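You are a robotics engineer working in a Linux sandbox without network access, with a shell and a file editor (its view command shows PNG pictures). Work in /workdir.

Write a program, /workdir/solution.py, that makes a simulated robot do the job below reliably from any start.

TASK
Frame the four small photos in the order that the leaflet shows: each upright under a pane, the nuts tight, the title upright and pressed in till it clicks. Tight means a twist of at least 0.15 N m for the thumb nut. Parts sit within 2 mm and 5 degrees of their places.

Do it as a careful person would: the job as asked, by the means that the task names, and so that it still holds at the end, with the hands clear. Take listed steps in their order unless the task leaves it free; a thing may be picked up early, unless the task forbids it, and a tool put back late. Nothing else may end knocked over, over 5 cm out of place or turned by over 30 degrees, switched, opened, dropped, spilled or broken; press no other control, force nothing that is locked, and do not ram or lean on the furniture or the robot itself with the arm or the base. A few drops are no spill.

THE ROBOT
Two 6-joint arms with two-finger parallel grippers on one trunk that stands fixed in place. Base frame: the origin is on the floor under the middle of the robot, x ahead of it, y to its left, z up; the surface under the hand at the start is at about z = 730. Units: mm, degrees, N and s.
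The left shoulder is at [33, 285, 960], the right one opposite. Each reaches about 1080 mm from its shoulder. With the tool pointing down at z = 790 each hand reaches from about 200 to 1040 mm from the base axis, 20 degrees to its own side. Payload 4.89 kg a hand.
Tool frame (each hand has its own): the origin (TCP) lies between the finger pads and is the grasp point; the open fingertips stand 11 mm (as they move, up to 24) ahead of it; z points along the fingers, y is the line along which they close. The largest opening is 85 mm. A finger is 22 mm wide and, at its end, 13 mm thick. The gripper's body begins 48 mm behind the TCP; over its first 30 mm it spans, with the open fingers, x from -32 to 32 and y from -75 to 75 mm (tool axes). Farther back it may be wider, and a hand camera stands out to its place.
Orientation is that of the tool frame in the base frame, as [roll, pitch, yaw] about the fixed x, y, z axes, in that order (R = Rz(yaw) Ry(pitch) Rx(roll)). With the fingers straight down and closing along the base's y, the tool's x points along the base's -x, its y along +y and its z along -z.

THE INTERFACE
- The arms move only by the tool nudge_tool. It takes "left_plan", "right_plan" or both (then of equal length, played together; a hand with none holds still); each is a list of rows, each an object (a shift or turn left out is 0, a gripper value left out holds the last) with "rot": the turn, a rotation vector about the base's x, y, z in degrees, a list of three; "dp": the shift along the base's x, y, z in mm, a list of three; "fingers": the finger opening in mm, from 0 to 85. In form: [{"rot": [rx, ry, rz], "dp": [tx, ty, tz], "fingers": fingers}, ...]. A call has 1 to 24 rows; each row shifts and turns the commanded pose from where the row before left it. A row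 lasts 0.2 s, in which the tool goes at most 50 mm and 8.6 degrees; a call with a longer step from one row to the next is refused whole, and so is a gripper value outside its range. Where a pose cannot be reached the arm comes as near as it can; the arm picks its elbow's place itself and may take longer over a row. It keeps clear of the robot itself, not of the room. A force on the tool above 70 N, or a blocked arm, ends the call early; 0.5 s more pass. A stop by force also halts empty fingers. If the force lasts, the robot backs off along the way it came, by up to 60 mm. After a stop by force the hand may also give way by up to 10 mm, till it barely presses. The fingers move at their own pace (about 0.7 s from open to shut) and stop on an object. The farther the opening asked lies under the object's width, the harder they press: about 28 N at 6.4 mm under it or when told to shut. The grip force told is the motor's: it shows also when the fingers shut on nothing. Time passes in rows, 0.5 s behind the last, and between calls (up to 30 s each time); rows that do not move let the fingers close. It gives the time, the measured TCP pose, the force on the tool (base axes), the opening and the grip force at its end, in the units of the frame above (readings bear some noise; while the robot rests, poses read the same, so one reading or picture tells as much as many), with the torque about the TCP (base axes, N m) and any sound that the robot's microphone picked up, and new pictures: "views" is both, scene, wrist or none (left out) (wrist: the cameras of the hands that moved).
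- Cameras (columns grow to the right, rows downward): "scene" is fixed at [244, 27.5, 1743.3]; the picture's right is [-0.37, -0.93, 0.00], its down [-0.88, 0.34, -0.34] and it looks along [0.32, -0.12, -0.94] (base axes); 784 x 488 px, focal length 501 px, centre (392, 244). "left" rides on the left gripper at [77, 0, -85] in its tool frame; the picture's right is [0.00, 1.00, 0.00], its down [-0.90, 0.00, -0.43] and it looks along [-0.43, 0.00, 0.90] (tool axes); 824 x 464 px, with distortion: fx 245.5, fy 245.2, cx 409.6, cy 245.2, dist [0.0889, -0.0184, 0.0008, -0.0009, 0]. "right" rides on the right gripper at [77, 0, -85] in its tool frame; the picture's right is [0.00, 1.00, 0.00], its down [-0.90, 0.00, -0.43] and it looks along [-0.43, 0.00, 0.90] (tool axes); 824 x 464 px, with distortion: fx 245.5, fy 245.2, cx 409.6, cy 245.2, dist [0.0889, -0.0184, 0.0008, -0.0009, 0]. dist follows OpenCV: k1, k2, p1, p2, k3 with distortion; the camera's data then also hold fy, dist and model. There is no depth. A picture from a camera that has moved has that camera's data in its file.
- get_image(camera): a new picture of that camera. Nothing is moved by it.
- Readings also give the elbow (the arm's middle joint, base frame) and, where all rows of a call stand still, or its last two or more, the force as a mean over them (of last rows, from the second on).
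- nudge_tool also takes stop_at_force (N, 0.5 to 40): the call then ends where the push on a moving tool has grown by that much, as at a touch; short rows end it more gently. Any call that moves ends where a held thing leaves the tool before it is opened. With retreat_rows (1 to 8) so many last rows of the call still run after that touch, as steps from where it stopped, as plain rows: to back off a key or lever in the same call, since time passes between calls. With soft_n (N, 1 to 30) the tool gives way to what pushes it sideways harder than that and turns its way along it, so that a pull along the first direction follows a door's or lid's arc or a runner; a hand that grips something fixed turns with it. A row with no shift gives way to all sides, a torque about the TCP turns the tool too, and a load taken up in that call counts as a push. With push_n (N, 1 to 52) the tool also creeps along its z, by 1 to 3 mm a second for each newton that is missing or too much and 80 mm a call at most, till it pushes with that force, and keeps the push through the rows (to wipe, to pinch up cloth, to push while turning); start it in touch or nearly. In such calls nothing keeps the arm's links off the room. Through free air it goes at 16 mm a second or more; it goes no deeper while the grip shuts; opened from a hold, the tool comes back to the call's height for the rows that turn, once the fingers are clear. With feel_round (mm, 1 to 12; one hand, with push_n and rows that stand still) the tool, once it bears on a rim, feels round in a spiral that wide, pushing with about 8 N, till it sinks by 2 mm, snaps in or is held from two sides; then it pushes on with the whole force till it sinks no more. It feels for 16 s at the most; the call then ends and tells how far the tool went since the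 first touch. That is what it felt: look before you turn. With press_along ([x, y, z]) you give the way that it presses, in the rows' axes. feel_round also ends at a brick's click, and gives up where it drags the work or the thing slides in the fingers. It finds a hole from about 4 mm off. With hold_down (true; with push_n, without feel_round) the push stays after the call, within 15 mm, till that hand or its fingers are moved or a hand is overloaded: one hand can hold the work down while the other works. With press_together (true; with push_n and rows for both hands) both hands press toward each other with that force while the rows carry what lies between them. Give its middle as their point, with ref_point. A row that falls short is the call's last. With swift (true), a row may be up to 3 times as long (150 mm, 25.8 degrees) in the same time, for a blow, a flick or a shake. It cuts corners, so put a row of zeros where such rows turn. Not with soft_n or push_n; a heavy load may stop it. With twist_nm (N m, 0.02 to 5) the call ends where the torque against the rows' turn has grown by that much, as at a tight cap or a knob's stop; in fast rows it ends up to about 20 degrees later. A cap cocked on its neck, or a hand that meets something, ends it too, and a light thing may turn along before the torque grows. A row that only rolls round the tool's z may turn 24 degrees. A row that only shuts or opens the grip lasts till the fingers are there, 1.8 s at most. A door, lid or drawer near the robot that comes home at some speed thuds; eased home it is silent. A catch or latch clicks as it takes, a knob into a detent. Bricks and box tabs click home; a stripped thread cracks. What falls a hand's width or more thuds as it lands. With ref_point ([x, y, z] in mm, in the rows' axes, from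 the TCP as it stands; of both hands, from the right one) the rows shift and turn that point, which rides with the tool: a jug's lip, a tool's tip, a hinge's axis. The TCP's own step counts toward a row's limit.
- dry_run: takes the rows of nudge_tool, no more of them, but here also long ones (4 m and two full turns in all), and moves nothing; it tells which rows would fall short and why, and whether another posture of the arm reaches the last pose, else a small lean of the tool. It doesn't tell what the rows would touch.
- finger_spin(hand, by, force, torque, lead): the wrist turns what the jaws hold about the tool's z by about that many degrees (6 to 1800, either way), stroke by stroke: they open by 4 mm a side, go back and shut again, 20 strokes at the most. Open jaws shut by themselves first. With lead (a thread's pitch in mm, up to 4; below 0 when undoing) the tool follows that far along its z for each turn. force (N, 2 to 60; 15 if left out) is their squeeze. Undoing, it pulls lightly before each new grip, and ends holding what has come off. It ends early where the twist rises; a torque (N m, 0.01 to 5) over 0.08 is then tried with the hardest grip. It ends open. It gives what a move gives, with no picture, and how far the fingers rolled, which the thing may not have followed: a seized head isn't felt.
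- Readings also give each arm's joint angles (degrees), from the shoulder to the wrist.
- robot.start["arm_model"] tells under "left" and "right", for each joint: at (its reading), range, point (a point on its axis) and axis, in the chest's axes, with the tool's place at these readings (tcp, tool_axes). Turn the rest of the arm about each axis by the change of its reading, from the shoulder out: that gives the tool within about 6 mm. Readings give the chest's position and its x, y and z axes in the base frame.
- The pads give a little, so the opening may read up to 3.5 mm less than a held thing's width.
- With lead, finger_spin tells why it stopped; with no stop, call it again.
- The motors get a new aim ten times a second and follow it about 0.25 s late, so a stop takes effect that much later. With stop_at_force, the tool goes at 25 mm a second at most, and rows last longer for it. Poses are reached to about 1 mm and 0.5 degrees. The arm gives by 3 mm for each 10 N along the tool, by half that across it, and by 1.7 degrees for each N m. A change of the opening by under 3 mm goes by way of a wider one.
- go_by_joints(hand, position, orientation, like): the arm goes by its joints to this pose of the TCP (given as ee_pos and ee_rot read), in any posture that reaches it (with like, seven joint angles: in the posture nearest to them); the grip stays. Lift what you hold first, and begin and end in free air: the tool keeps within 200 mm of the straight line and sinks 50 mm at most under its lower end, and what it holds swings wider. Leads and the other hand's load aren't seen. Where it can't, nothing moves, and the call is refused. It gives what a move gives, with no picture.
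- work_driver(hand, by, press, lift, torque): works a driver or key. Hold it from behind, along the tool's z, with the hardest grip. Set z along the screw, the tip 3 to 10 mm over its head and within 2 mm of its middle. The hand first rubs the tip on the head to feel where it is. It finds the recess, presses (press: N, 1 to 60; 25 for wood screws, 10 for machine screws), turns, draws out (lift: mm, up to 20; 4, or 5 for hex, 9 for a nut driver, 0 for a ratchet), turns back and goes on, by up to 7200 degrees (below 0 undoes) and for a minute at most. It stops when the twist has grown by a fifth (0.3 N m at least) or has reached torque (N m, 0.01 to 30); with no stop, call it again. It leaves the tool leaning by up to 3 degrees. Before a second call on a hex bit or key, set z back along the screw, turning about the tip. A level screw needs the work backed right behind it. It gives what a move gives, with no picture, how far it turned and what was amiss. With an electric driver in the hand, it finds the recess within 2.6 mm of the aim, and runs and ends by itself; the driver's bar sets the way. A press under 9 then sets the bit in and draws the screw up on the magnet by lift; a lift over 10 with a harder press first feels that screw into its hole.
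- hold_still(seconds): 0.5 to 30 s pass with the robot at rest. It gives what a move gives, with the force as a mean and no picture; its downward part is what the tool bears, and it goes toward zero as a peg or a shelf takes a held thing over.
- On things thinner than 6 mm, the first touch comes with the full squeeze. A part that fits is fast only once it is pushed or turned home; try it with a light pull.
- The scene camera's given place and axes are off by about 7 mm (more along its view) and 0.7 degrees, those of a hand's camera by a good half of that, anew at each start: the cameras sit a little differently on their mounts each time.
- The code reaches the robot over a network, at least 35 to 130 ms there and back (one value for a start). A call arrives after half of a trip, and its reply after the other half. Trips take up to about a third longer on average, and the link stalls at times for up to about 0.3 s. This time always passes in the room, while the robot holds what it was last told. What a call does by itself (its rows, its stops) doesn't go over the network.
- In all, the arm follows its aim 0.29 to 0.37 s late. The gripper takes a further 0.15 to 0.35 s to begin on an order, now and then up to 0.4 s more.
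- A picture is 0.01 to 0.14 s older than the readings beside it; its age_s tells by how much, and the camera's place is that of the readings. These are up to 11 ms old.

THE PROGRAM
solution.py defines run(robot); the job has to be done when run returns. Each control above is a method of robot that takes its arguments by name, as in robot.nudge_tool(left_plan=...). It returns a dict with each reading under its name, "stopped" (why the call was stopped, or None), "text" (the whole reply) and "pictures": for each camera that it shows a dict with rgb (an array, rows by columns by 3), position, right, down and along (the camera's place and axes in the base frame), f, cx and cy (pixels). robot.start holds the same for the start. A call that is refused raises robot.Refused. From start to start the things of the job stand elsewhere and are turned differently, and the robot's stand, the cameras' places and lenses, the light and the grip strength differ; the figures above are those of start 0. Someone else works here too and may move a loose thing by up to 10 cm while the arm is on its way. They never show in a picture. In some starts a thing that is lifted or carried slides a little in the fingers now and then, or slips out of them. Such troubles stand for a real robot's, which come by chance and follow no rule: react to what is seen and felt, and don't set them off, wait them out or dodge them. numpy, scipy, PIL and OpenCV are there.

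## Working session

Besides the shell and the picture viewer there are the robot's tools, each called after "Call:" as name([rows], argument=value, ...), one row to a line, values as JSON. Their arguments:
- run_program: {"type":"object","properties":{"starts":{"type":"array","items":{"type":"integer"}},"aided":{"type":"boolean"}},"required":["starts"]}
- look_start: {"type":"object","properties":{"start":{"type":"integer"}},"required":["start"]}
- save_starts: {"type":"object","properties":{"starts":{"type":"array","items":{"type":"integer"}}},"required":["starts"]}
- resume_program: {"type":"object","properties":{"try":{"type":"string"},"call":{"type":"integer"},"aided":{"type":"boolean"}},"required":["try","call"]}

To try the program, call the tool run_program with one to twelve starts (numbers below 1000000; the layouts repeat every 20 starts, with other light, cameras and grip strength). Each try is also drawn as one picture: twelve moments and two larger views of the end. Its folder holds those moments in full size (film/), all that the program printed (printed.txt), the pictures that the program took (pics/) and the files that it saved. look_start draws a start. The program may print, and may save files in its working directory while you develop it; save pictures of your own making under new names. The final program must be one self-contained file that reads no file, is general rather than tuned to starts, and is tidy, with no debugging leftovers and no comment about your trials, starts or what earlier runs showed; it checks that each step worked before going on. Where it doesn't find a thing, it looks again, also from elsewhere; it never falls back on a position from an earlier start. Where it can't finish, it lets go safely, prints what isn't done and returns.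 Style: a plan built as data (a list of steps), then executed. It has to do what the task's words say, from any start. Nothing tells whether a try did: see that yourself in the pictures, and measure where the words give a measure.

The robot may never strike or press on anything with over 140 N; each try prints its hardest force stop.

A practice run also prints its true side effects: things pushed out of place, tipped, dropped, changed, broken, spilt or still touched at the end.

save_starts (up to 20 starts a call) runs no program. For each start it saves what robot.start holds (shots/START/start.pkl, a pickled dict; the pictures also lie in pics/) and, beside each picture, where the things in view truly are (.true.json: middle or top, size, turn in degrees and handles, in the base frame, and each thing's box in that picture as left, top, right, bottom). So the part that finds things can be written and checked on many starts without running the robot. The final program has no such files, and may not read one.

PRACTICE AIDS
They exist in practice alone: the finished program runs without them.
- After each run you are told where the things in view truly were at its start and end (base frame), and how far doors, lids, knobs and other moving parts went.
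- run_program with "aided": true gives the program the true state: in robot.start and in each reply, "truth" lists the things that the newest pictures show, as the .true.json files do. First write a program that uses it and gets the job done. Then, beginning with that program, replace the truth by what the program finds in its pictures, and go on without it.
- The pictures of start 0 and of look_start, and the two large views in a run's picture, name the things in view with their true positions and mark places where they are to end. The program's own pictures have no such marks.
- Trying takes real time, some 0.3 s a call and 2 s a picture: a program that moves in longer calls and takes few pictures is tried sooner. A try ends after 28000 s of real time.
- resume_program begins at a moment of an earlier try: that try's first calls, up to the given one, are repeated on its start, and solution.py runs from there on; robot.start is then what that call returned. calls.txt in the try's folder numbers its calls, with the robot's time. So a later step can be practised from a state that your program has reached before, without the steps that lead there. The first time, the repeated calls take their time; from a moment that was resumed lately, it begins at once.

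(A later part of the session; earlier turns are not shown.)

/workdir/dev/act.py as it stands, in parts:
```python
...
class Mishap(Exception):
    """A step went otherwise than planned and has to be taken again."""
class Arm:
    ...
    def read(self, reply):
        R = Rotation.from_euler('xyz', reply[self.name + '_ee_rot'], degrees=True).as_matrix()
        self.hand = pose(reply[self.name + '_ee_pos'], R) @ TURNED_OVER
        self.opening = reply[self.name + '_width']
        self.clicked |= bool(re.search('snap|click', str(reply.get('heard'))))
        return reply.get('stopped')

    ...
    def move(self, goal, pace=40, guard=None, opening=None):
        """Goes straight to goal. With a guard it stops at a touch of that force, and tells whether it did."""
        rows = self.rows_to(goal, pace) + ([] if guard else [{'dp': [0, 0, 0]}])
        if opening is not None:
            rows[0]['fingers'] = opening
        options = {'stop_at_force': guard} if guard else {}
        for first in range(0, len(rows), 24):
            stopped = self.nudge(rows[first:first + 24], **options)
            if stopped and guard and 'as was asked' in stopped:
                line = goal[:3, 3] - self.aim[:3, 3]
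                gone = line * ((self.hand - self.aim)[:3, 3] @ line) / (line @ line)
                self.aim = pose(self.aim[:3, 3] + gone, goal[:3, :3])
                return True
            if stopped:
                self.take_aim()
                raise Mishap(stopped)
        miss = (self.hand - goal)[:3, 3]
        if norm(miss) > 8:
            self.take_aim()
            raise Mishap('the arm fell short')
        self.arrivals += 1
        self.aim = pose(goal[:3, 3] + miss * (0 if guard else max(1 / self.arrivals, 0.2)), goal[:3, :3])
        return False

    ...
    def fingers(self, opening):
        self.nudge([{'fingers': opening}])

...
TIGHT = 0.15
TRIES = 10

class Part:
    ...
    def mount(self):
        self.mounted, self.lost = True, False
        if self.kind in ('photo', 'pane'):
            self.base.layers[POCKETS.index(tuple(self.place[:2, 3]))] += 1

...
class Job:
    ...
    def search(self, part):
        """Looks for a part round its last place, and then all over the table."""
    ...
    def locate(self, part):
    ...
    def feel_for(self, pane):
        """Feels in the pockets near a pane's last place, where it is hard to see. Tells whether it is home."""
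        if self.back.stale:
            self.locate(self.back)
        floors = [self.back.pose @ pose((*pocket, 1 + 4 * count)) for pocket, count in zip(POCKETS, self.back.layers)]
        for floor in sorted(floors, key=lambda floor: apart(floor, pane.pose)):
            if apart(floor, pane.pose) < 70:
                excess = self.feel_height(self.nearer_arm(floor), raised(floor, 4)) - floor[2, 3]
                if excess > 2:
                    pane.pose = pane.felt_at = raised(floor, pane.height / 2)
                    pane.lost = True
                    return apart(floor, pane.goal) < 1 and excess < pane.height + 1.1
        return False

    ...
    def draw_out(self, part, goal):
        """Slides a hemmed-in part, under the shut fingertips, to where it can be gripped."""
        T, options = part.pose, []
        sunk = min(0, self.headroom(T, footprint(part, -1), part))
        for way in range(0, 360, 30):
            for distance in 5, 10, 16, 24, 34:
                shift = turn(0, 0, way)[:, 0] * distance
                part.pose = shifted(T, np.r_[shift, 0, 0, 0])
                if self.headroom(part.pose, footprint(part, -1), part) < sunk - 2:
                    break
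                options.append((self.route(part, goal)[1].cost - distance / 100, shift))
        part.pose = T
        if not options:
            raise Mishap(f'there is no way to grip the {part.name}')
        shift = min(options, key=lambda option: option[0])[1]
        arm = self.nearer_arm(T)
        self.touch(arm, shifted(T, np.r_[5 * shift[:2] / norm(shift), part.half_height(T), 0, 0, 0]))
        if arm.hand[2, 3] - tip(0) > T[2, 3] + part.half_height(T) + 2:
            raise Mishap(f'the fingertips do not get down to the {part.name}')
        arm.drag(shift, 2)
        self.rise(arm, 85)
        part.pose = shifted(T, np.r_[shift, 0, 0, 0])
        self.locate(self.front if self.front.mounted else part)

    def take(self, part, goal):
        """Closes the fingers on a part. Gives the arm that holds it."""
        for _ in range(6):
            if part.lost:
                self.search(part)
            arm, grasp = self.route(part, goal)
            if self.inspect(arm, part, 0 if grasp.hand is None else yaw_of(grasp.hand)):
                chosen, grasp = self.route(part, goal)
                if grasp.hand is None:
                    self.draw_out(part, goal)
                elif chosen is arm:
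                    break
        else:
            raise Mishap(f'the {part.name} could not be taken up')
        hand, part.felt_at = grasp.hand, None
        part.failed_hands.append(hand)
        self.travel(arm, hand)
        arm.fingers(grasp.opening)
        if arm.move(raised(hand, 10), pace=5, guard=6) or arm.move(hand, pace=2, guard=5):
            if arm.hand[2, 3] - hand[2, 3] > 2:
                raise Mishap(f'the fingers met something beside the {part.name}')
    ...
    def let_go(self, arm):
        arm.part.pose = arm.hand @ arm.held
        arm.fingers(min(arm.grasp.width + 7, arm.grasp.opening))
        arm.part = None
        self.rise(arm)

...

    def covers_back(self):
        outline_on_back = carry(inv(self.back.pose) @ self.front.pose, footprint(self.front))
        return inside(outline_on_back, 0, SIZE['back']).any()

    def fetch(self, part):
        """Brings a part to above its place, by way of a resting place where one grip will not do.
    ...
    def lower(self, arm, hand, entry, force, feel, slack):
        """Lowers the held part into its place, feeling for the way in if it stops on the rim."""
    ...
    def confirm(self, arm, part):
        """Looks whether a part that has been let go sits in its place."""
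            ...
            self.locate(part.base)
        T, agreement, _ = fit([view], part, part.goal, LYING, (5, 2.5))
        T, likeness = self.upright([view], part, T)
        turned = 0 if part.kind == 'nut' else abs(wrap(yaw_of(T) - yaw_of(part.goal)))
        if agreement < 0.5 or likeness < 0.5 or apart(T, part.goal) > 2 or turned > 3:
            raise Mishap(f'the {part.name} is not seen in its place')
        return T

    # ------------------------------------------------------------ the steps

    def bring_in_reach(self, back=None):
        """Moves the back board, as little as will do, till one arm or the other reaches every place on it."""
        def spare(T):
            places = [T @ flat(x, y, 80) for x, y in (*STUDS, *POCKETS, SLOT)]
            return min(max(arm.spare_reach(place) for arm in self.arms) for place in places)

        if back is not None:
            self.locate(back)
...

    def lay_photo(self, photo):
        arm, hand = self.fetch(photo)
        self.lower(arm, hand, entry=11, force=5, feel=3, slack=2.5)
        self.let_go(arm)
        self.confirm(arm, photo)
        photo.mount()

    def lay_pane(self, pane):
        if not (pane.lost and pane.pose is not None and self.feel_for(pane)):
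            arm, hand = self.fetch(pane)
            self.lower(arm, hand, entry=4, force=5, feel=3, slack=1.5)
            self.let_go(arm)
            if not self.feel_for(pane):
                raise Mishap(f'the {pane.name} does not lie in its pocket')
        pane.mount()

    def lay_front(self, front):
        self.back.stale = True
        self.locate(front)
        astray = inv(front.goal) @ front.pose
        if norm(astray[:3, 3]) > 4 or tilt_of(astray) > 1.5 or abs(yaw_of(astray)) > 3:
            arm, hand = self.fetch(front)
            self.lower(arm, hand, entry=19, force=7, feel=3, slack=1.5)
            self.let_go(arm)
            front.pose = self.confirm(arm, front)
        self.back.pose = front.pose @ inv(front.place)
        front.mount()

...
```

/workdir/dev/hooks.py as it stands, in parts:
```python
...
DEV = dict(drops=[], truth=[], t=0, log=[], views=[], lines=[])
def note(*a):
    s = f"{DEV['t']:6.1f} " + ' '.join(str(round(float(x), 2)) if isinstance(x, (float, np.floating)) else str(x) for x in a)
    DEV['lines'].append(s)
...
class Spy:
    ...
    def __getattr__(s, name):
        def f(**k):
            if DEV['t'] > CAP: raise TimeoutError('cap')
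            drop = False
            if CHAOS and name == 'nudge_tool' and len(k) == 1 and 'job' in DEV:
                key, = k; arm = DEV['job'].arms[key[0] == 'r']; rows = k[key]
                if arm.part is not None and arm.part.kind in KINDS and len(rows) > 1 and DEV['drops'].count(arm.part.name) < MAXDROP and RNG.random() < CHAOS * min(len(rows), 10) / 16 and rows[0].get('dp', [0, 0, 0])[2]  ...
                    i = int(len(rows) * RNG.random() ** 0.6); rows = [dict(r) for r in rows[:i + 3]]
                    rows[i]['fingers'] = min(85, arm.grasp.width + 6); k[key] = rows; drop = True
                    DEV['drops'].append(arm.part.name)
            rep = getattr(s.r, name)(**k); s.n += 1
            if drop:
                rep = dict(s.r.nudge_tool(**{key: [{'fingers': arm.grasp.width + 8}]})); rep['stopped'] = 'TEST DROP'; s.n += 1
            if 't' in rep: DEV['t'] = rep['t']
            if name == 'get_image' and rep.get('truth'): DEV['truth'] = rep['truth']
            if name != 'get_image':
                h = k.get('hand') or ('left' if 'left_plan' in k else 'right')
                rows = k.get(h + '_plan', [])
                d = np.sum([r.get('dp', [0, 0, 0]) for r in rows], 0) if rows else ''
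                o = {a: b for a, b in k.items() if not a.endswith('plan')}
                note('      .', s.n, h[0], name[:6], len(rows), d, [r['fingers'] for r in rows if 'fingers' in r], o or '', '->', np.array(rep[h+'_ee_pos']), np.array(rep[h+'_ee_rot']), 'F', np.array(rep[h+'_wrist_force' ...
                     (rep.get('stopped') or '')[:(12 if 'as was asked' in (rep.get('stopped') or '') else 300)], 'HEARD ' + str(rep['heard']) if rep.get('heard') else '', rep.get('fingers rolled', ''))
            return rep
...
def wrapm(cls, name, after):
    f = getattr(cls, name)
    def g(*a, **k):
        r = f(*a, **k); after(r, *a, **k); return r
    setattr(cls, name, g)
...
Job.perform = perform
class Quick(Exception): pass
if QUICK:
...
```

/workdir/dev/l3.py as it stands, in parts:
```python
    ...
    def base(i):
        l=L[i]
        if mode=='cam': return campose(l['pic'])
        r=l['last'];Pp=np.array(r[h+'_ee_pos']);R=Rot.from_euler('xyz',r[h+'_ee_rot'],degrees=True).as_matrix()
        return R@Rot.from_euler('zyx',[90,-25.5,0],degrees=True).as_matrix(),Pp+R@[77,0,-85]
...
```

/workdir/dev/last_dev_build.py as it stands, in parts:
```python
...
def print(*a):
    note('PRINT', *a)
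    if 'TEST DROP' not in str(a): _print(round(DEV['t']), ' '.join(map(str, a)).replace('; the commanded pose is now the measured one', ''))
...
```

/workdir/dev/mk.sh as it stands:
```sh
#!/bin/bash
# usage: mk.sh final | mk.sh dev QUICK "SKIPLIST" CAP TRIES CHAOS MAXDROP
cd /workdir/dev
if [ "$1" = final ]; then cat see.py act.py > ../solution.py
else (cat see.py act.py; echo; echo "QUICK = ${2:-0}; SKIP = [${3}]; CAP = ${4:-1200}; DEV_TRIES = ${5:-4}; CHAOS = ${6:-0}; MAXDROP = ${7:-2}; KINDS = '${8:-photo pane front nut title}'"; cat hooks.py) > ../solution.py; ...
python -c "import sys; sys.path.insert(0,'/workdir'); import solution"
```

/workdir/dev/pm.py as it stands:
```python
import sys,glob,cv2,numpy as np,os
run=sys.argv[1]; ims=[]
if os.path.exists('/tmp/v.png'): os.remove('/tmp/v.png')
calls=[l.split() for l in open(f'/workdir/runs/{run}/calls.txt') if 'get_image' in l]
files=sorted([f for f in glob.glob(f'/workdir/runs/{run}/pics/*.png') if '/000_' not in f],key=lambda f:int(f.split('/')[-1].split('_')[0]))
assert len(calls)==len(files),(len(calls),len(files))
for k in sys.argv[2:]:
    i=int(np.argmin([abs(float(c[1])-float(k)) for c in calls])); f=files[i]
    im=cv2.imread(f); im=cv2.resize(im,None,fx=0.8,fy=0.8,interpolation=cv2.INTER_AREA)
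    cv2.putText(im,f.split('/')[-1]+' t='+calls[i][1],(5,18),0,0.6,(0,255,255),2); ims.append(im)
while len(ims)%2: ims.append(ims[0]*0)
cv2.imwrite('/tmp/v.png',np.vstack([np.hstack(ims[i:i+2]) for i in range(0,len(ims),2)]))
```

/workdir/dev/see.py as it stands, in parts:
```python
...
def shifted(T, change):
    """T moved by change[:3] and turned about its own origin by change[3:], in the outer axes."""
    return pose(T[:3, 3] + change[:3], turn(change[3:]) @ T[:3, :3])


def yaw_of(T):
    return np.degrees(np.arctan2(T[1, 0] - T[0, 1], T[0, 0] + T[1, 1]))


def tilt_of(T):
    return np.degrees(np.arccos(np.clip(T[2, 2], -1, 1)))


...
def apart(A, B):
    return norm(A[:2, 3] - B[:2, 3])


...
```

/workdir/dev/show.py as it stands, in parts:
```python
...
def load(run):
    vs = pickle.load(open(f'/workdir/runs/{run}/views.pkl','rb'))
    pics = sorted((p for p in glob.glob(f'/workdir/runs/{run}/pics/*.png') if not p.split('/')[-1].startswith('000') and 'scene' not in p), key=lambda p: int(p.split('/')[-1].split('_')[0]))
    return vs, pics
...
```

View /tmp/v.png

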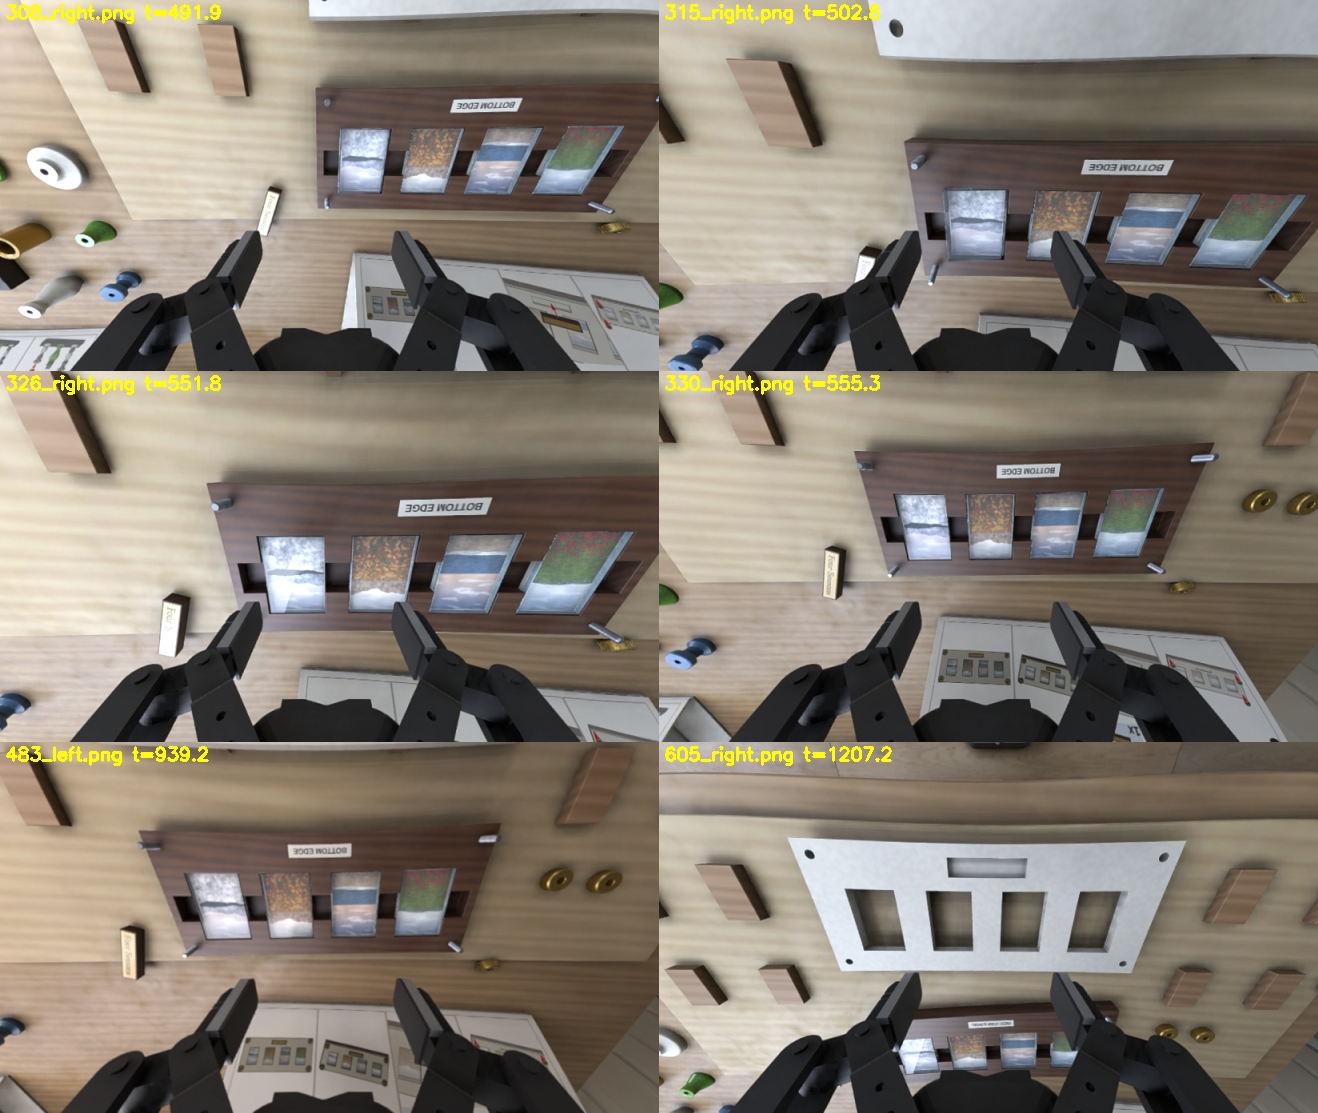

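```bash
cd /workdir/runs/025_start210; python - <<'E'
import glob,cv2,json,numpy as np
calls=[l.split() for l in open('calls.txt') if 'get_image' in l]
files=sorted([f for f in glob.glob('pics/*.png') if '/000_' not in f],key=lambda f:int(f.split('/')[-1].split('_')[0]))
ims=[]
for c,f in zip(calls,files):
    t=float(c[1])
    if not 495<t<1180: continue
    j=json.load(open(f[:-3]+'json'))
    p=np.array(j['position'])
    if p[2]>905: continue
    R=np.array([j['right'],j['down'],j['along']]).T
    xs=np.arange(830,715,-0.4); ys=np.arange(-95,-200,-0.4)
    G=np.stack([*np.meshgrid(xs,ys,indexing='ij'),np.full((len(xs),len(ys)),757.)],-1)
    q=(G-p)@R; x,y=q[...,0]/q[...,2],q[...,1]/q[...,2]; r2=x*x+y*y; g=1+j['dist'][0]*r2+j['dist'][1]*r2*r2
    im=cv2.remap(cv2.imread(f),(x*g*j['f']+j['cx']).astype('f4'),(y*g*j['fy']+j['cy']).astype('f4'),cv2.INTER_CUBIC)
    cv2.putText(im,str(int(t)),(5,18),0,0.6,(0,255,255),2); ims.append(im)
print(len(ims))
ims=ims[:6]+ims[6::2][:12]
while len(ims)%6: ims.append(ims[0]*0)
cv2.imwrite('/tmp/v.png',np.vstack([np.hstack(ims[i:i+6]) for i in range(0,len(ims),6)]))
E
```

```text
30
```

View /tmp/v.png

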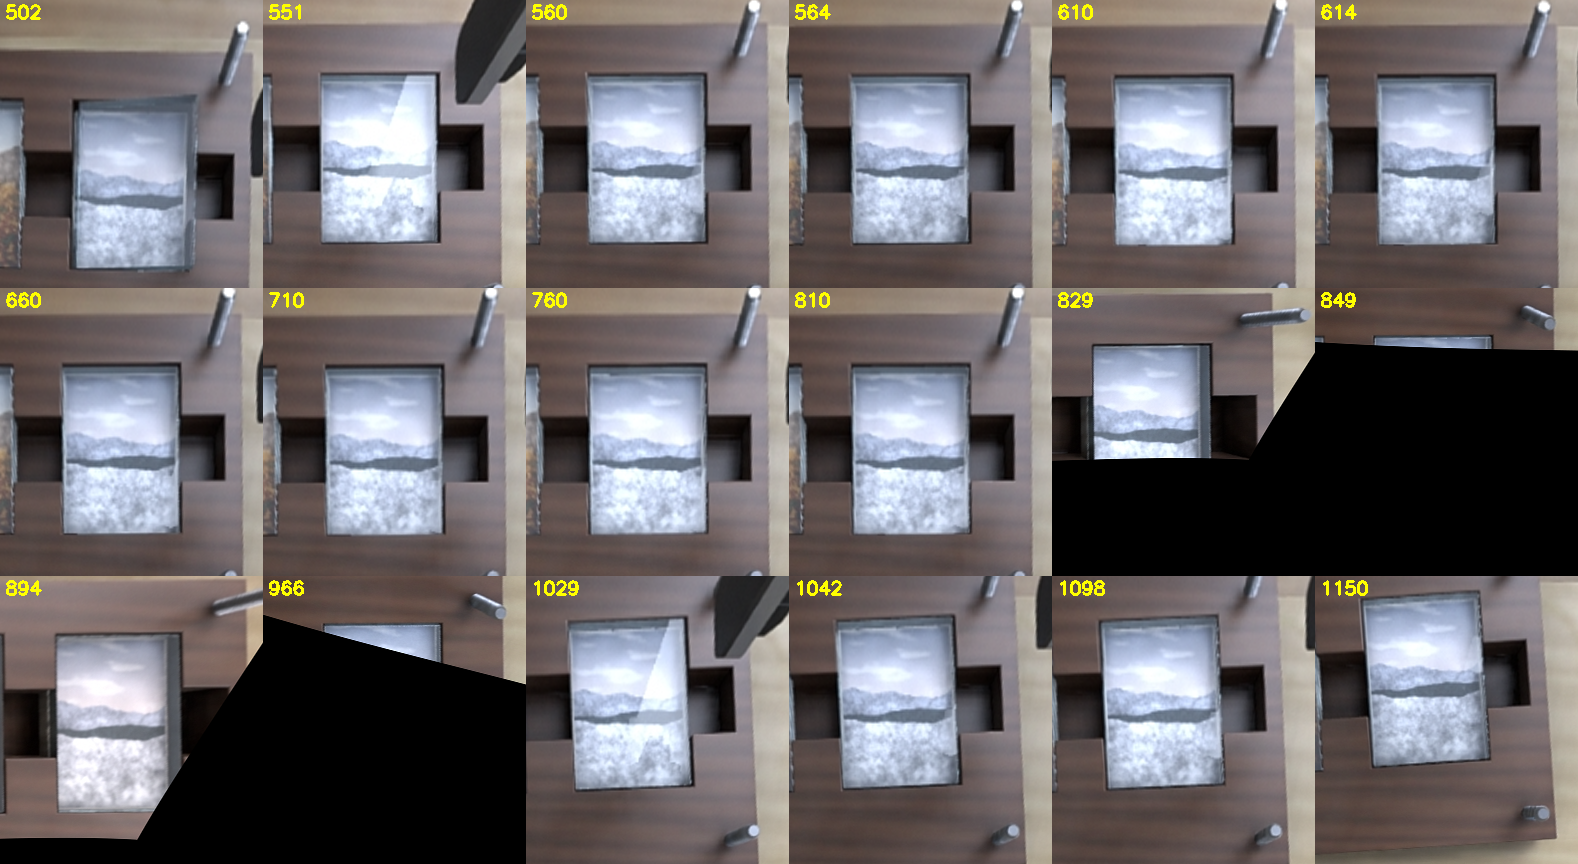

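```bash
cd /workdir/dev; cp act.py act_v6.py; python - <<'E'
s=open('act.py').read()
def rep(a,b):
    global s
    assert s.count(a)==1,(a,s.count(a))
    s=s.replace(a,b)
rep('''        part.pose = shifted(T, np.r_[shift, 0, 0, 0])
        self.locate(self.front if self.front.mounted else part)
''','''        part.pose, part.lost = shifted(T, np.r_[shift, 0, 0, 0]), True
''')
rep('''                if grasp.hand is None:
                    self.draw_out(part, goal)
                elif chosen is arm:
''','''                if grasp.hand is None:
                    self.draw_out(part, goal)
                    raise Mishap(f'the {part.name} was hemmed in and had to be slid aside')
                if chosen is arm:
''')
rep('''    def lay_photo(self, photo):
        arm, hand = self.fetch(photo)
        self.lower(arm, hand, entry=11, force=5, feel=3, slack=2.5)
        self.let_go(arm)
        self.confirm(arm, photo)
        photo.mount()

    def lay_pane(self, pane):
        if not (pane.lost and pane.pose is not None and self.feel_for(pane)):
''','''    def lay_photo(self, photo):
        if self.back.stale:
            self.locate(self.back)
        if photo.pose is None or apart(photo.pose, photo.goal) > 70 or not self.is_home(photo):
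            arm, hand = self.fetch(photo)
            self.lower(arm, hand, entry=11, force=5, feel=3, slack=2.5)
            self.let_go(arm)
            self.confirm(arm, photo)
        photo.mount()

    def lay_pane(self, pane):
        if self.back.stale:
            self.locate(self.back)
        if pane.pose is None or not self.feel_for(pane):
''')
rep('''        if self.back.stale:
            self.locate(self.back)
        floors =''','''        floors =''')
rep('''        self.locate(front)
        astray = inv(front.goal) @ front.pose
        if norm(astray[:3, 3]) > 4 or tilt_of(astray) > 1.5 or abs(yaw_of(astray)) > 3:
''','''        if not self.is_home(front):
''')
rep('''    # ------------------------------------------------------------ the steps
''','''    def is_home(self, part):
        """Looks whether a part lies in its place already, as it may after a slip."""
        self.locate(part)
        astray = inv(part.goal) @ part.pose
        return norm(astray[:3, 3]) < 4 and tilt_of(astray) < 1.5 and abs(yaw_of(astray)) < 3

    # ------------------------------------------------------------ the steps
''')
open('act.py','w').write(s)
E
grep -n "stale" act.py
```

```text
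181:        self.lost = self.stale = True
474:                part.stale = False
789:            if (base.lost or base.stale) and not covering:
881:        if self.back.stale:
891:        if self.back.stale:
902:        self.back.stale = True
962:                    part.base.stale = True
```

```bash
cd /workdir/dev; python - <<'E'
s=open('act.py').read()
def rep(a,b,n=1):
    global s
    assert s.count(a)==n,(a,s.count(a))
    s=s.replace(a,b)
rep('''        if self.back.stale:
            self.locate(self.back)
''','''        self.refresh(self.back)
''',2)
rep('''            if (base.lost or base.stale) and not covering:
                self.locate(base)
                self.bring_in_reach()
''','''            if not covering:
                self.refresh(base)
''')
rep('''    def covers_back(self):
''','''    def refresh(self, base):
        """Measures the back or the front afresh if it may have moved, and keeps the work within reach."""
        if base.lost or base.stale:
            self.locate(base)
            self.bring_in_reach()

    def covers_back(self):
''')
rep('TRIES = 10','TRIES = 12')
open('act.py','w').write(s)
E
./mk.sh dev 0 "" 420 10
```

```text
(no output)
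```

Call:
run_program(starts=[200,205], aided=true)

```text
start 200: the program ran to its end; ended at 437 s after 216 calls; force stops 0; side effects: sf photo2 is still touched; sf pane3 is still touched; picture: runs/026_start200/film.png
truly, at the start (base frame, mm): pocketed back board middle [707.0, -50.0, 757.0], turned -90.0 degrees; small poppy photo middle [625.0, 285.0, 751.0], turned -86.0 degrees; acrylic pane middle [515.0, -385.0, 751.0], turned -93.0 degrees; small beach photo middle [515.0, 190.0, 751.0], turned -89.0 degrees; acrylic pane middle [515.0, -290.0, 751.0], turned -91.0 degrees; small autumn photo middle [625.0, 190.0, 751.0], turned -92.0 degrees; acrylic pane middle [625.0, -385.0, 751.0], turned -89.0 degrees; small snow photo middle [515.0, 285.0, 751.0], turned -95.0 degrees; acrylic pane middle [625.0, -290.0, 751.0], turned -87.0 degrees; four-window front middle [530.0, -50.0, 754.0], turned -90.0 degrees; thumb nut middle [697.0, 156.0, 744.0], turned -71.0 degrees; thumb nut middle [637.0, 359.0, 739.0], turned -11.0 degrees; thumb nut middle [799.0, 173.0, 744.0], turned 41.0 degrees; thumb nut middle [699.0, 251.0, 744.0], turned 45.0 degrees; title plate middle [725.0, -264.0, 745.0], turned -122.0 degrees; seasons frame parts board middle [625.0, -50.0, 739.0], turned -90.0 degrees
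truly, at the end (base frame, mm): pocketed back board middle [712.0, -50.0, 757.0], turned -90.0 degrees; small poppy photo middle [720.0, 58.0, 751.0], turned -90.0 degrees; acrylic pane middle [720.0, 58.0, 755.0], turned -90.0 degrees; small beach photo middle [719.0, -13.0, 751.0], turned -90.0 degrees; acrylic pane middle [515.0, -290.0, 751.0], turned -91.0 degrees; small autumn photo middle [719.0, -86.0, 751.0], turned -90.0 degrees; acrylic pane middle [720.0, -14.0, 755.0], turned -90.0 degrees; small snow photo middle [719.0, -158.0, 751.0], turned -90.0 degrees; acrylic pane middle [719.0, -86.0, 755.0], turned -90.0 degrees; four-window front middle [530.0, -50.0, 754.0], turned -90.0 degrees; thumb nut middle [697.0, 156.0, 744.0], turned -71.0 degrees; thumb nut middle [637.0, 359.0, 739.0], turned -11.0 degrees; thumb nut middle [799.0, 173.0, 744.0], turned 41.0 degrees; thumb nut middle [699.0, 251.0, 744.0], turned 45.0 degrees; title plate middle [725.0, -264.0, 745.0], turned -122.0 degrees; seasons frame parts board middle [625.0, -50.0, 739.0], turned -90.0 degrees
145 summer photo: stopped in row 7 (left hand): the held thing left the tool
437 TIME CAP
437 end; drops 0 feels 5 cpu 48 pics 47

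start 205: the program ran to its end; ended at 421 s after 198 calls; force stops 0; side effects: none; picture: runs/026_start205/film.png
truly, at the start (base frame, mm): pocketed back board middle [893.0, -94.0, 757.0], turned 90.0 degrees; small poppy photo middle [775.0, 335.0, 751.0], turned -86.0 degrees; acrylic pane middle [665.0, -335.0, 751.0], turned -93.0 degrees; small beach photo middle [665.0, 240.0, 751.0], turned -89.0 degrees; acrylic pane middle [665.0, -240.0, 751.0], turned -91.0 degrees; small autumn photo middle [775.0, 240.0, 751.0], turned -92.0 degrees; acrylic pane middle [775.0, -335.0, 751.0], turned -89.0 degrees; small snow photo middle [665.0, 335.0, 751.0], turned -95.0 degrees; acrylic pane middle [775.0, -240.0, 751.0], turned -87.0 degrees; four-window front middle [680.0, 0.0, 754.0], turned -90.0 degrees; thumb nut middle [875.0, 410.0, 739.0], turned -7.0 degrees; thumb nut middle [846.0, 97.0, 744.0], turned 138.0 degrees; thumb nut middle [921.0, 408.0, 740.0], turned -3.0 degrees; thumb nut middle [975.0, 250.0, 735.0], turned 162.0 degrees; title plate middle [913.0, -359.0, 745.0], turned 153.0 degrees; seasons frame parts board middle [775.0, 0.0, 739.0], turned -90.0 degrees
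truly, at the end (base frame, mm): pocketed back board middle [857.0, -109.0, 757.0], turned 104.0 degrees; small poppy photo middle [876.0, -215.0, 751.0], turned 104.0 degrees; acrylic pane middle [665.0, -335.0, 751.0], turned -93.0 degrees; small beach photo middle [859.0, -146.0, 751.0], turned 103.0 degrees; acrylic pane middle [665.0, -240.0, 751.0], turned -91.0 degrees; small autumn photo middle [842.0, -76.0, 751.0], turned 104.0 degrees; acrylic pane middle [775.0, -335.0, 751.0], turned -89.0 degrees; small snow photo middle [825.0, -6.0, 751.0], turned 104.0 degrees; acrylic pane middle [775.0, -240.0, 751.0], turned -87.0 degrees; four-window front middle [680.0, 0.0, 754.0], turned -90.0 degrees; thumb nut middle [875.0, 410.0, 739.0], turned -7.0 degrees; thumb nut middle [846.0, 97.0, 744.0], turned 138.0 degrees; thumb nut middle [921.0, 408.0, 740.0], turned -3.0 degrees; thumb nut middle [975.0, 250.0, 735.0], turned 162.0 degrees; title plate middle [913.0, -359.0, 745.0], turned 153.0 degrees; seasons frame parts board middle [775.0, 0.0, 739.0], turned -90.0 degrees
144 spring photo: the arm fell short
362 winter photo: the arm fell short
421 TIME CAP
421 end; drops 0 feels 3 cpu 48 pics 43
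```

```bash
cd /workdir/runs; grep -B6 -A3 "fell short" 026_start205/notes.txt | cut -c1-220; python /workdir/dev/pm.py 025_start200 108 118 135 150; grep get_image 025_start200/calls.txt | awk '$2>90 && $2<200 {printf "%s:%d ", $1, $2}'
```

```text
 134.7     fit grounded back [ 857.5 -104.6  747.9] y-166.3 t0.0 moved [0. 0. 0.] agree 0.86 sight 0.98 err [-0.5  0.4  0.4] yaw -0.3 truetilt 0
 134.7   inspect back right True [ 857.5 -104.6  747.9] y-166.3 t0.0
 134.7 STEP spring photo
 136.7       . 62 r nudge_ 3 [ 0.   0.  52.3] []  -> [ 873.4 -104.5  897.7] [180.   0. 180.] F [0. 0. 0.] w 85.2   
 140.8       . 63 r nudge_ 17 [-422.9 -415.4  100.5] []  -> [ 449.  -519.4 1000.6] [179.9   0.  180. ] F [ 0.5  0.  -0.3] w 85.2   
 143.8       . 64 l nudge_ 11 [ 323.9 -138.1 -161.8] [85]  -> [774.3 382.6 829.6] [-179.9   -0.2 -176.5] F [ 0.3  0.9 -0.6] w 85.2   
 143.8 PRINT spring photo: the arm fell short
 145.1       . 65 l nudge_ 3 [ 0.   0.  70.4] []  -> [775.1 381.6 905.2] [-179.9   -0.1 -176.4] F [-0.6 -0.1 -0.3] w 85.2   
 148.1       . 66 l nudge_ 11 [-324.7  137.9   97.4] []  -> [ 451.   522.4 1001.1] [ 180.     0.3 -179.6] F [-0.1 -1.6  0.3] w 85.2   
 152.0       . 67 r nudge_ 16 [ 422.7  375.3 -122.2] [85]  -> [ 873.9 -143.1  879.2] [180.   -0.1 180. ] F [-0.3 -0.1  0.1] w 85.2   
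--
 353.5     fit track back [ 857.1 -106.3  747.9] y-166.6 t0.0 moved [-0.5 -0.3 -0. ] agree 0.69 sight 0.97 err [ 0.1 -0.3  0.4] yaw -0.6 truetilt 0
 353.5     fit confirm photo [842.7 -72.9 750.9] y-166.4 t0.0 moved [ 0.6 -0.2 -0. ] agree 0.93 sight 1.0 err [ 0.7  0.1 -0.1] yaw -0.4 truetilt 0
 353.5 STEP winter photo
 355.1       . 171 r nudge_ 3 [ 0.   0.  60.5] []  -> [841.8 -74.4 901.5] [ 179.9    0.7 -166.4] F [0.2 0.6 1. ] w 85.2   
 359.2       . 172 r nudge_ 17 [-393.4 -446.8   99.6] []  -> [ 449.4 -518.7  998.1] [-179.8    0.2 -179.9] F [-0.5  0.1 -0.3] w 85.2   
 361.9       . 173 l nudge_ 9 [ 224.8 -136.6 -165.4] [85]  -> [678.6 375.3 833.6] [-179.8    0.1  175.5] F [ 0.4  0.1 -0.8] w 85.2   
 361.9 PRINT winter photo: the arm fell short
 363.2       . 174 l nudge_ 3 [ 0.   0.  66.4] []  -> [678.7 377.2 898.9] [-179.8    0.1  175.5] F [ 0.3  1.  -0.5] w 85.2   
 365.8       . 175 l nudge_ 9 [-228.7  143.8  100.5] []  -> [445.7 522.4 999.7] [-179.9    0.2  179.7] F [ 1.1 -0.7  0.7] w 85.2   
 369.8       . 176 r nudge_ 16 [ 422.6  373.7 -121.7] [85]  -> [ 870.1 -143.4  875.9] [-179.8    0.1 -179.9] F [ 0.7 -0.1  1. ] w 85.2   
39:94 41:96 45:104 47:105 56:120 69:147 71:149 73:151 75:153 84:166 90:176 92:178 94:180 103:194 
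```

View /tmp/v.png

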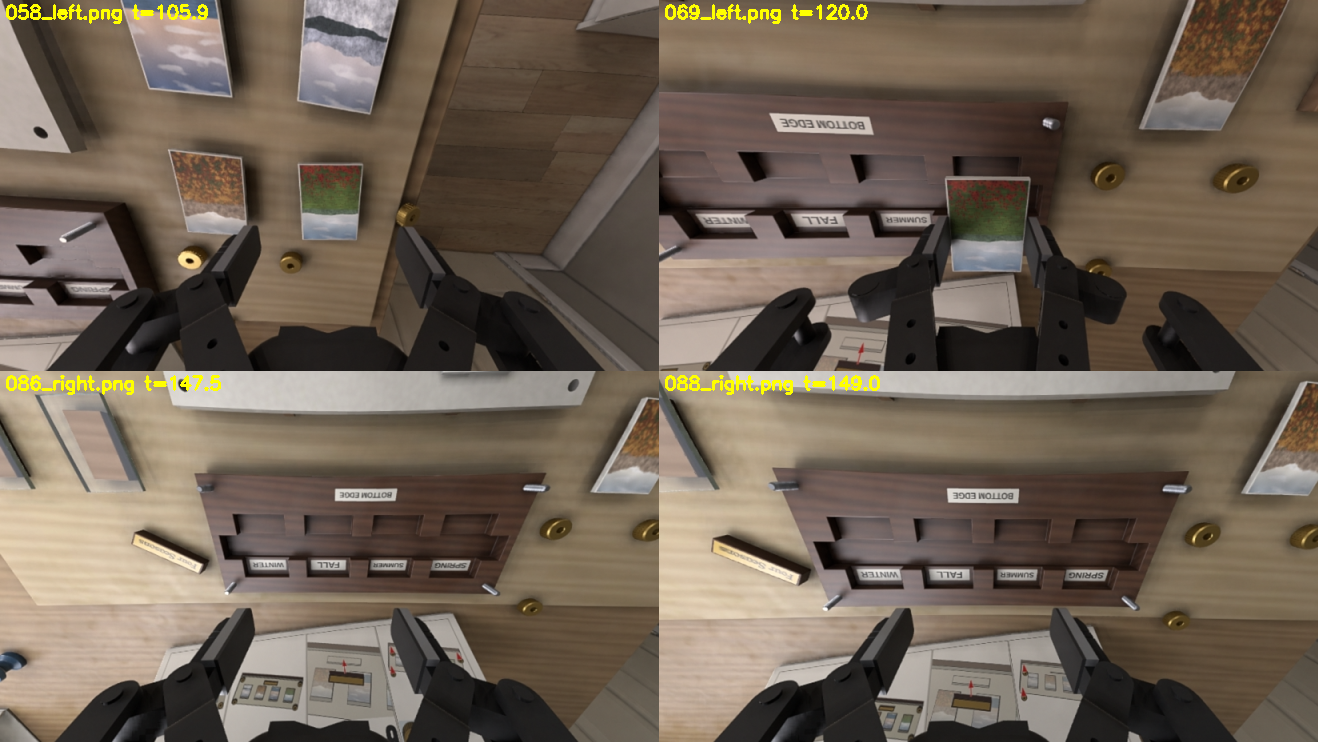

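```bash
cd /workdir/runs; grep '      \. [0-9]* l ' 026_start205/notes.txt | awk '($1>20 && $1<200) || ($1>290 && $1<385)' | cut -c1-170 | head -70
```

```text
  21.4       . 13 l nudge_ 13 [  5.  -80.  -14.2] []  -> [683.9 -77.2 863. ] [164.7 -14.7 162. ] F [-0.2  0.   0.1] w 85.4   
  24.9       . 15 l nudge_ 13 [-5.  80.1 14. ] []  -> [679.8   4.9 876.1] [179.9  -9.9  69.9] F [0.7 1.  0.1] w 85.4   
  29.3       . 17 l nudge_ 15 [  1.2  -3.4 -65.7] [0]  -> [681.   -0.3 811.6] [-179.8    0.   180. ] F [ 0.2 -0.3 -0.4] w 0.0   
  31.3       . 18 l nudge_ 6 [ -0.2   0.1 -20.2] [] {'stop_at_force': 3} -> [680.5   0.8 791.5] [-179.8   -0.1  180. ] F [ 0.2 -0.2 -0.3] w 0.0   
  34.6       . 19 l nudge_ 21 [  0.   0. -16.] [] {'stop_at_force': 3} -> [680.7   0.9 783. ] [-179.9    0.   180. ] F [0.1 0.5 1.6] w 0.0 stopped in r  
  36.0       . 20 l nudge_ 3 [ 0.  0. 28.] []  -> [681.    0.8 810.9] [-179.8    0.   180. ] F [ 0.4 -0.1  0.1] w 0.0   
  37.9       . 21 l nudge_ 1 [0 0 0] [85]  -> [681.    0.7 810.8] [-179.8    0.   180. ] F [ 0.1 -0.2  0.5] w 85.2   
  41.5       . 22 l nudge_ 11 [243.8 259.  167.9] [85]  -> [924.8 257.9 982.2] [-179.8   -0.1  180. ] F [ 0.5  0.4 -0.6] w 85.2   
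  42.8       . 24 l nudge_ 2 [0. 0. 0.] []  -> [924.7 257.5 982.4] [-179.8    0.   180. ] F [-0.1  0.1  0.1] w 85.2   
  46.6       . 25 l nudge_ 15 [-474.3  261.3   19.9] []  -> [451.4 521.9 998.5] [-179.8    0.   180. ] F [-1.1  0.8  0.1] w 85.2   
 143.8       . 64 l nudge_ 11 [ 323.9 -138.1 -161.8] [85]  -> [774.3 382.6 829.6] [-179.9   -0.2 -176.5] F [ 0.3  0.9 -0.6] w 85.2   
 145.1       . 65 l nudge_ 3 [ 0.   0.  70.4] []  -> [775.1 381.6 905.2] [-179.9   -0.1 -176.4] F [-0.6 -0.1 -0.3] w 85.2   
 148.1       . 66 l nudge_ 11 [-324.7  137.9   97.4] []  -> [ 451.   522.4 1001.1] [ 180.     0.3 -179.6] F [-0.1 -1.6  0.3] w 85.2   
 162.4       . 73 l nudge_ 11 [ 323.9 -138.5 -162.5] [85]  -> [773.6 383.1 841.9] [ 179.9    0.1 -176.2] F [ 0.3 -0.1 -0.1] w 85.2   
 163.8       . 75 l nudge_ 3 [ -1.5 -50.4 -26. ] [85]  -> [773.8 332.4 816.7] [ 179.9    0.1 -176.2] F [-0.3 -0.6 -0.3] w 85.2   
 165.5       . 77 l nudge_ 2 [ 2.2  2.8 -3.7] []  -> [775.1 336.5 812.7] [ 179.9    0.1 -175.7] F [ 0.4  0.  -0.2] w 85.2   
 167.0       . 78 l nudge_ 1 [0 0 0] [61.0]  -> [774.8 336.6 812. ] [ 179.9    0.1 -175.7] F [-0.2  0.2 -1.2] w 60.9   
 169.2       . 79 l nudge_ 7 [ -0.   -0.3 -33.6] [] {'stop_at_force': 6} -> [774.  336.6 777.6] [ 179.9    0.1 -175.7] F [ 0.9 -0.6 -0.4] w 60.9   
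 171.3       . 80 l nudge_ 6 [  0.   0. -10.] [] {'stop_at_force': 5} -> [773.7 336.9 768.5] [ 179.9    0.1 -175.7] F [ 0.5  0.1 -0.4] w 60.9   
 172.6       . 81 l nudge_ 1 [0 0 0] [40]  -> [773.7 336.9 768.7] [ 179.9    0.1 -175.7] F [ 0.6 -0.2  1. ] w 49.9   
 174.2       . 82 l nudge_ 4 [0. 0. 6.] []  -> [774.9 335.7 773.5] [ 179.9    0.1 -175.7] F [ 0.1 -0.2  0.4] w 49.9   
 175.5       . 83 l nudge_ 3 [ 0.   0.  36.9] []  -> [774.7 335.9 810.5] [ 179.9    0.1 -175.7] F [ 0.1  0.4 -0.6] w 49.9   
 178.7       . 84 l nudge_ 12 [ -89.2 -407.3   -0.1] []  -> [687.1 -70.4 808.4] [ 180.     0.  -179.8] F [ 0.4 -0.4  0.2] w 49.9   
 180.2       . 85 l nudge_ 4 [ -0.3  -0.3 -18.9] [] {'stop_at_force': 5} -> [686.5 -70.1 791.7] [ 180.     0.  -179.7] F [-0.3  0.4 -0.1] w 49.9   
 184.5       . 86 l nudge_ 17 [  0.   0. -16.] [] {'stop_at_force': 3} -> [685.3 -70.9 778.9] [ 180.     0.1 -179.7] F [-0.6  0.1  0.4] w 49.9 stopped in r  
 185.8       . 87 l nudge_ 1 [0 0 0] [57]  -> [685.3 -71.  778.9] [ 180.     0.  -179.7] F [0.3 0.2 0.4] w 56.9   
 187.1       . 88 l nudge_ 3 [ 0.  0. 31.] []  -> [685.  -71.7 808.6] [ 180.     0.1 -179.7] F [-0.6 -0.1 -0.5] w 56.9   
 188.9       . 89 l nudge_ 4 [ 0.   0.  90.4] []  -> [685.2 -71.  897.4] [-179.9    0.2 -179.7] F [ 0.9 -0.9  0.1] w 56.9   
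 193.2       . 90 l nudge_ 18 [-235.5  591.8  100.5] []  -> [ 448.8  522.  1001.3] [-179.9    0.2 -179.7] F [-0.1  0.2  0.2] w 56.9   
 290.7       . 137 l nudge_ 1 [0 0 0] [61.0]  -> [774.4 242.1 810. ] [179.9   0.1 178.2] F [ 0.5  0.2 -1. ] w 60.9   
 292.9       . 138 l nudge_ 7 [  0.1  -0.4 -33.1] [] {'stop_at_force': 6} -> [773.1 241.  778.1] [179.9   0.1 178.2] F [-0.3  0.4  0.3] w 60.9   
 294.8       . 139 l nudge_ 6 [  0.   0. -10.] [] {'stop_at_force': 5} -> [775.  239.6 767.5] [179.9   0.1 178.2] F [-0.3 -0.9  0.2] w 60.9   
 296.1       . 140 l nudge_ 1 [0 0 0] [40]  -> [775.  239.6 767.7] [179.9   0.2 178.2] F [-0.7 -0.5  1.2] w 50.0   
 297.6       . 141 l nudge_ 4 [0. 0. 6.] []  -> [774.3 239.8 774.4] [179.9   0.1 178.2] F [0.3 0.3 0.5] w 50.0   
 299.0       . 142 l nudge_ 3 [ 0.   0.  36.7] []  -> [773.3 239.8 813.6] [179.9   0.1 178.2] F [-0.6 -0.6  0.2] w 50.0   
 301.7       . 143 l nudge_ 10 [ -87.5 -312.    -0.7] []  -> [687.2 -70.2 809.9] [180.    0.6 179.9] F [-0.5 -0.2  0.5] w 50.0   
 303.4       . 144 l nudge_ 5 [ -0.   -0.4 -20.2] [] {'stop_at_force': 5} -> [686.9 -72.4 789.5] [180.    0.6 179.9] F [-0.7 -0.1 -0.3] w 50.0   
 307.4       . 145 l nudge_ 17 [  0.   0. -16.] [] {'stop_at_force': 3} -> [686.3 -72.9 778.4] [180.    0.5 179.9] F [ 0.6 -0.1  0.4] w 50.0 stopped in r  
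 308.7       . 146 l nudge_ 1 [0 0 0] [57]  -> [686.3 -72.9 778.4] [-180.     0.5 -179.6] F [-0.4  0.3  0.2] w 56.8   
 310.1       . 147 l nudge_ 3 [ 0.   0.  31.5] []  -> [686.4 -73.1 808.8] [-180.     0.5 -179.6] F [0.6 0.4 0.1] w 56.8   
 311.8       . 148 l nudge_ 4 [ 0.   0.  90.3] []  -> [683.5 -72.6 900.8] [-180.     0.5 -179.6] F [ 0.8 -1.2 -1. ] w 56.8   
 316.1       . 149 l nudge_ 18 [-236.2  592.3   99.8] []  -> [450.7 516.5 998.5] [-179.8    0.3 -179.6] F [0.2 0.4 0.5] w 56.8   
 361.9       . 173 l nudge_ 9 [ 224.8 -136.6 -165.4] [85]  -> [678.6 375.3 833.6] [-179.8    0.1  175.5] F [ 0.4  0.1 -0.8] w 85.2   
 363.2       . 174 l nudge_ 3 [ 0.   0.  66.4] []  -> [678.7 377.2 898.9] [-179.8    0.1  175.5] F [ 0.3  1.  -0.5] w 85.2   
 365.8       . 175 l nudge_ 9 [-228.7  143.8  100.5] []  -> [445.7 522.4 999.7] [-179.9    0.2  179.7] F [ 1.1 -0.7  0.7] w 85.2   
 379.6       . 182 l nudge_ 9 [ 226.3 -138.1 -165.6] [85]  -> [671.9 387.4 834. ] [180.    0.  174.8] F [0.  0.1 0.1] w 85.2   
 381.1       . 184 l nudge_ 3 [ -8.6 -50.6 -24.3] [85]  -> [663.1 333.4 809.6] [-180.     0.   174.9] F [-0.1  0.5 -0.2] w 85.2   
 382.6       . 186 l nudge_ 2 [-0.1  1.6  0.1] []  -> [663.3 335.3 809.8] [-180.     0.1  174.9] F [ 0.9 -0.8 -0.3] w 85.2   
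 383.9       . 187 l nudge_ 1 [0 0 0] [61.0]  -> [663.4 335.2 809.9] [-180.     0.1  174.9] F [-0.9 -0.5  0.1] w 61.2   
```

```bash
cd /workdir/runs; python - <<'E'
import re,glob,numpy as np
pat=re.compile(r'\. \d+ ([lr]) (\w+) (\d+) \[([^\]]*)\] \[[^\]]*\] (\{.*\})? *-> \[([^\]]*)\] \[[^\]]*\] F \[[^\]]*\] w \S+ ?(.*)')
allr=[]
for f in sorted(glob.glob('02[2-6]_*/notes.txt')):
    prev={}; rows=[]
    for l in open(f):
        m=pat.search(l)
        if not m:
            if '      . ' in l: prev={}
            continue
        h=m[1]; d=np.array(m[4].split(),float); p=np.array(m[6].split(),float)
        ok=not m[7].strip() and 'push' not in (m[5] or '')
        L=np.linalg.norm(d)
        if ok and h in prev and L>0.01: rows.append((L,prev[h][1],np.linalg.norm(p-prev[h][0]-d)))
        if ok: prev[h]=(p,L if L>0.01 or h not in prev else prev[h][1])
        else: prev.pop(h,None)
    r=np.array(rows); allr.append(r)
    out=[]
    for a,b in ((0,12),(12,60),(60,200),(200,900)):
        s=r[(r[:,0]>a)&(r[:,0]<=b)&(r[:,1]<max(b,60))][:,2]
        out.append(f'{np.sqrt((s**2).mean()):.1f}/{s.max():.1f}' if len(s) else '-')
    print(f[:12],*out)
E
```

```text
022_start144 0.9/1.9 1.6/4.1 2.1/4.4 2.4/4.4
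022_start146 1.0/2.2 1.5/5.1 2.1/3.9 2.6/4.3
022_start148 0.8/1.5 1.8/5.6 2.1/4.2 2.0/4.9
022_start150 0.8/1.9 1.5/4.2 1.9/3.7 2.5/5.0
022_start151 0.9/1.8 1.7/4.2 2.1/3.5 2.4/4.3
022_start198 1.2/2.5 1.9/4.2 3.0/7.5 3.0/5.7
023_start143 1.1/2.1 2.0/4.6 2.7/4.4 3.2/5.1
023_start145 0.8/1.7 1.2/4.5 1.1/1.9 1.4/2.8
023_start147 0.7/1.6 1.3/5.0 1.1/2.3 1.5/2.9
023_start153 1.1/2.3 2.2/4.8 2.9/5.6 3.6/7.2
023_start154 1.1/2.3 1.8/3.9 2.7/4.9 3.6/7.8
023_start155 0.9/1.6 1.6/4.3 2.0/4.2 2.4/5.3
023_start156 1.2/2.7 2.1/3.9 2.5/5.5 3.1/7.3
023_start157 1.0/2.5 2.1/5.4 2.5/4.6 3.7/5.8
024_start165 1.0/1.8 1.6/6.2 1.7/3.7 2.3/4.3
024_start167 0.9/2.0 1.5/4.8 1.9/3.6 2.2/3.5
024_start169 0.9/1.8 1.3/4.2 1.8/3.0 2.3/3.9
024_start172 1.0/2.3 1.6/4.6 1.7/3.7 2.2/4.0
024_start173 1.0/2.1 1.6/4.4 1.7/3.8 2.4/5.7
024_start174 0.9/1.7 1.7/4.3 2.2/4.5 2.4/4.9
024_start175 1.1/2.9 1.8/5.3 1.8/4.1 2.7/5.3
024_start176 0.9/1.8 1.6/4.9 1.8/3.5 2.3/4.1
024_start177 0.9/2.0 1.6/4.6 1.9/3.4 2.0/3.4
024_start179 1.1/2.6 1.9/5.1 2.4/4.3 3.1/8.5
026_start200 0.8/1.4 1.6/4.1 1.8/2.9 2.7/4.9
026_start205 1.3/2.4 1.9/4.5 2.3/3.5 3.5/7.3
```

```bash
cd /workdir/dev; sed -i 's/if norm(miss) > 8:/if norm(miss) > 14:/' act.py; python - <<'E'
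s=open('hooks.py').read()
s=s.replace("if CHAOS and name ==","if CHAOS > 0 and name ==")
s=s.replace("class Quick(Exception): pass","""_lower = Job.lower
def lower(j, arm, hand, entry, **k):
    if CHAOS < 0 and arm.part.kind in KINDS and DEV['drops'].count(arm.part.name) < MAXDROP and RNG.random() < -CHAOS:
        DEV['drops'].append(arm.part.name)
        arm.move(shifted(hand, np.r_[RNG.normal(0, 2, 2), entry + 2 + 20 * RNG.random(), 0, 0, RNG.normal(0, 1)]))
        arm.fingers(arm.grasp.width + 8)
        raise Mishap('TEST DROP')
    return _lower(j, arm, hand, entry, **k)
Job.lower = lower
wrapm(Job, 'is_home', lambda r, j, part: note('  is_home', part.name, r))
class Quick(Exception): pass""")
open('hooks.py','w').write(s)
E
./mk.sh dev 1 "'front','nut 1','nut 2','nut 3','nut 4','title'" 2500 12 -1 1 "photo pane"
```

```text
(no output)
```

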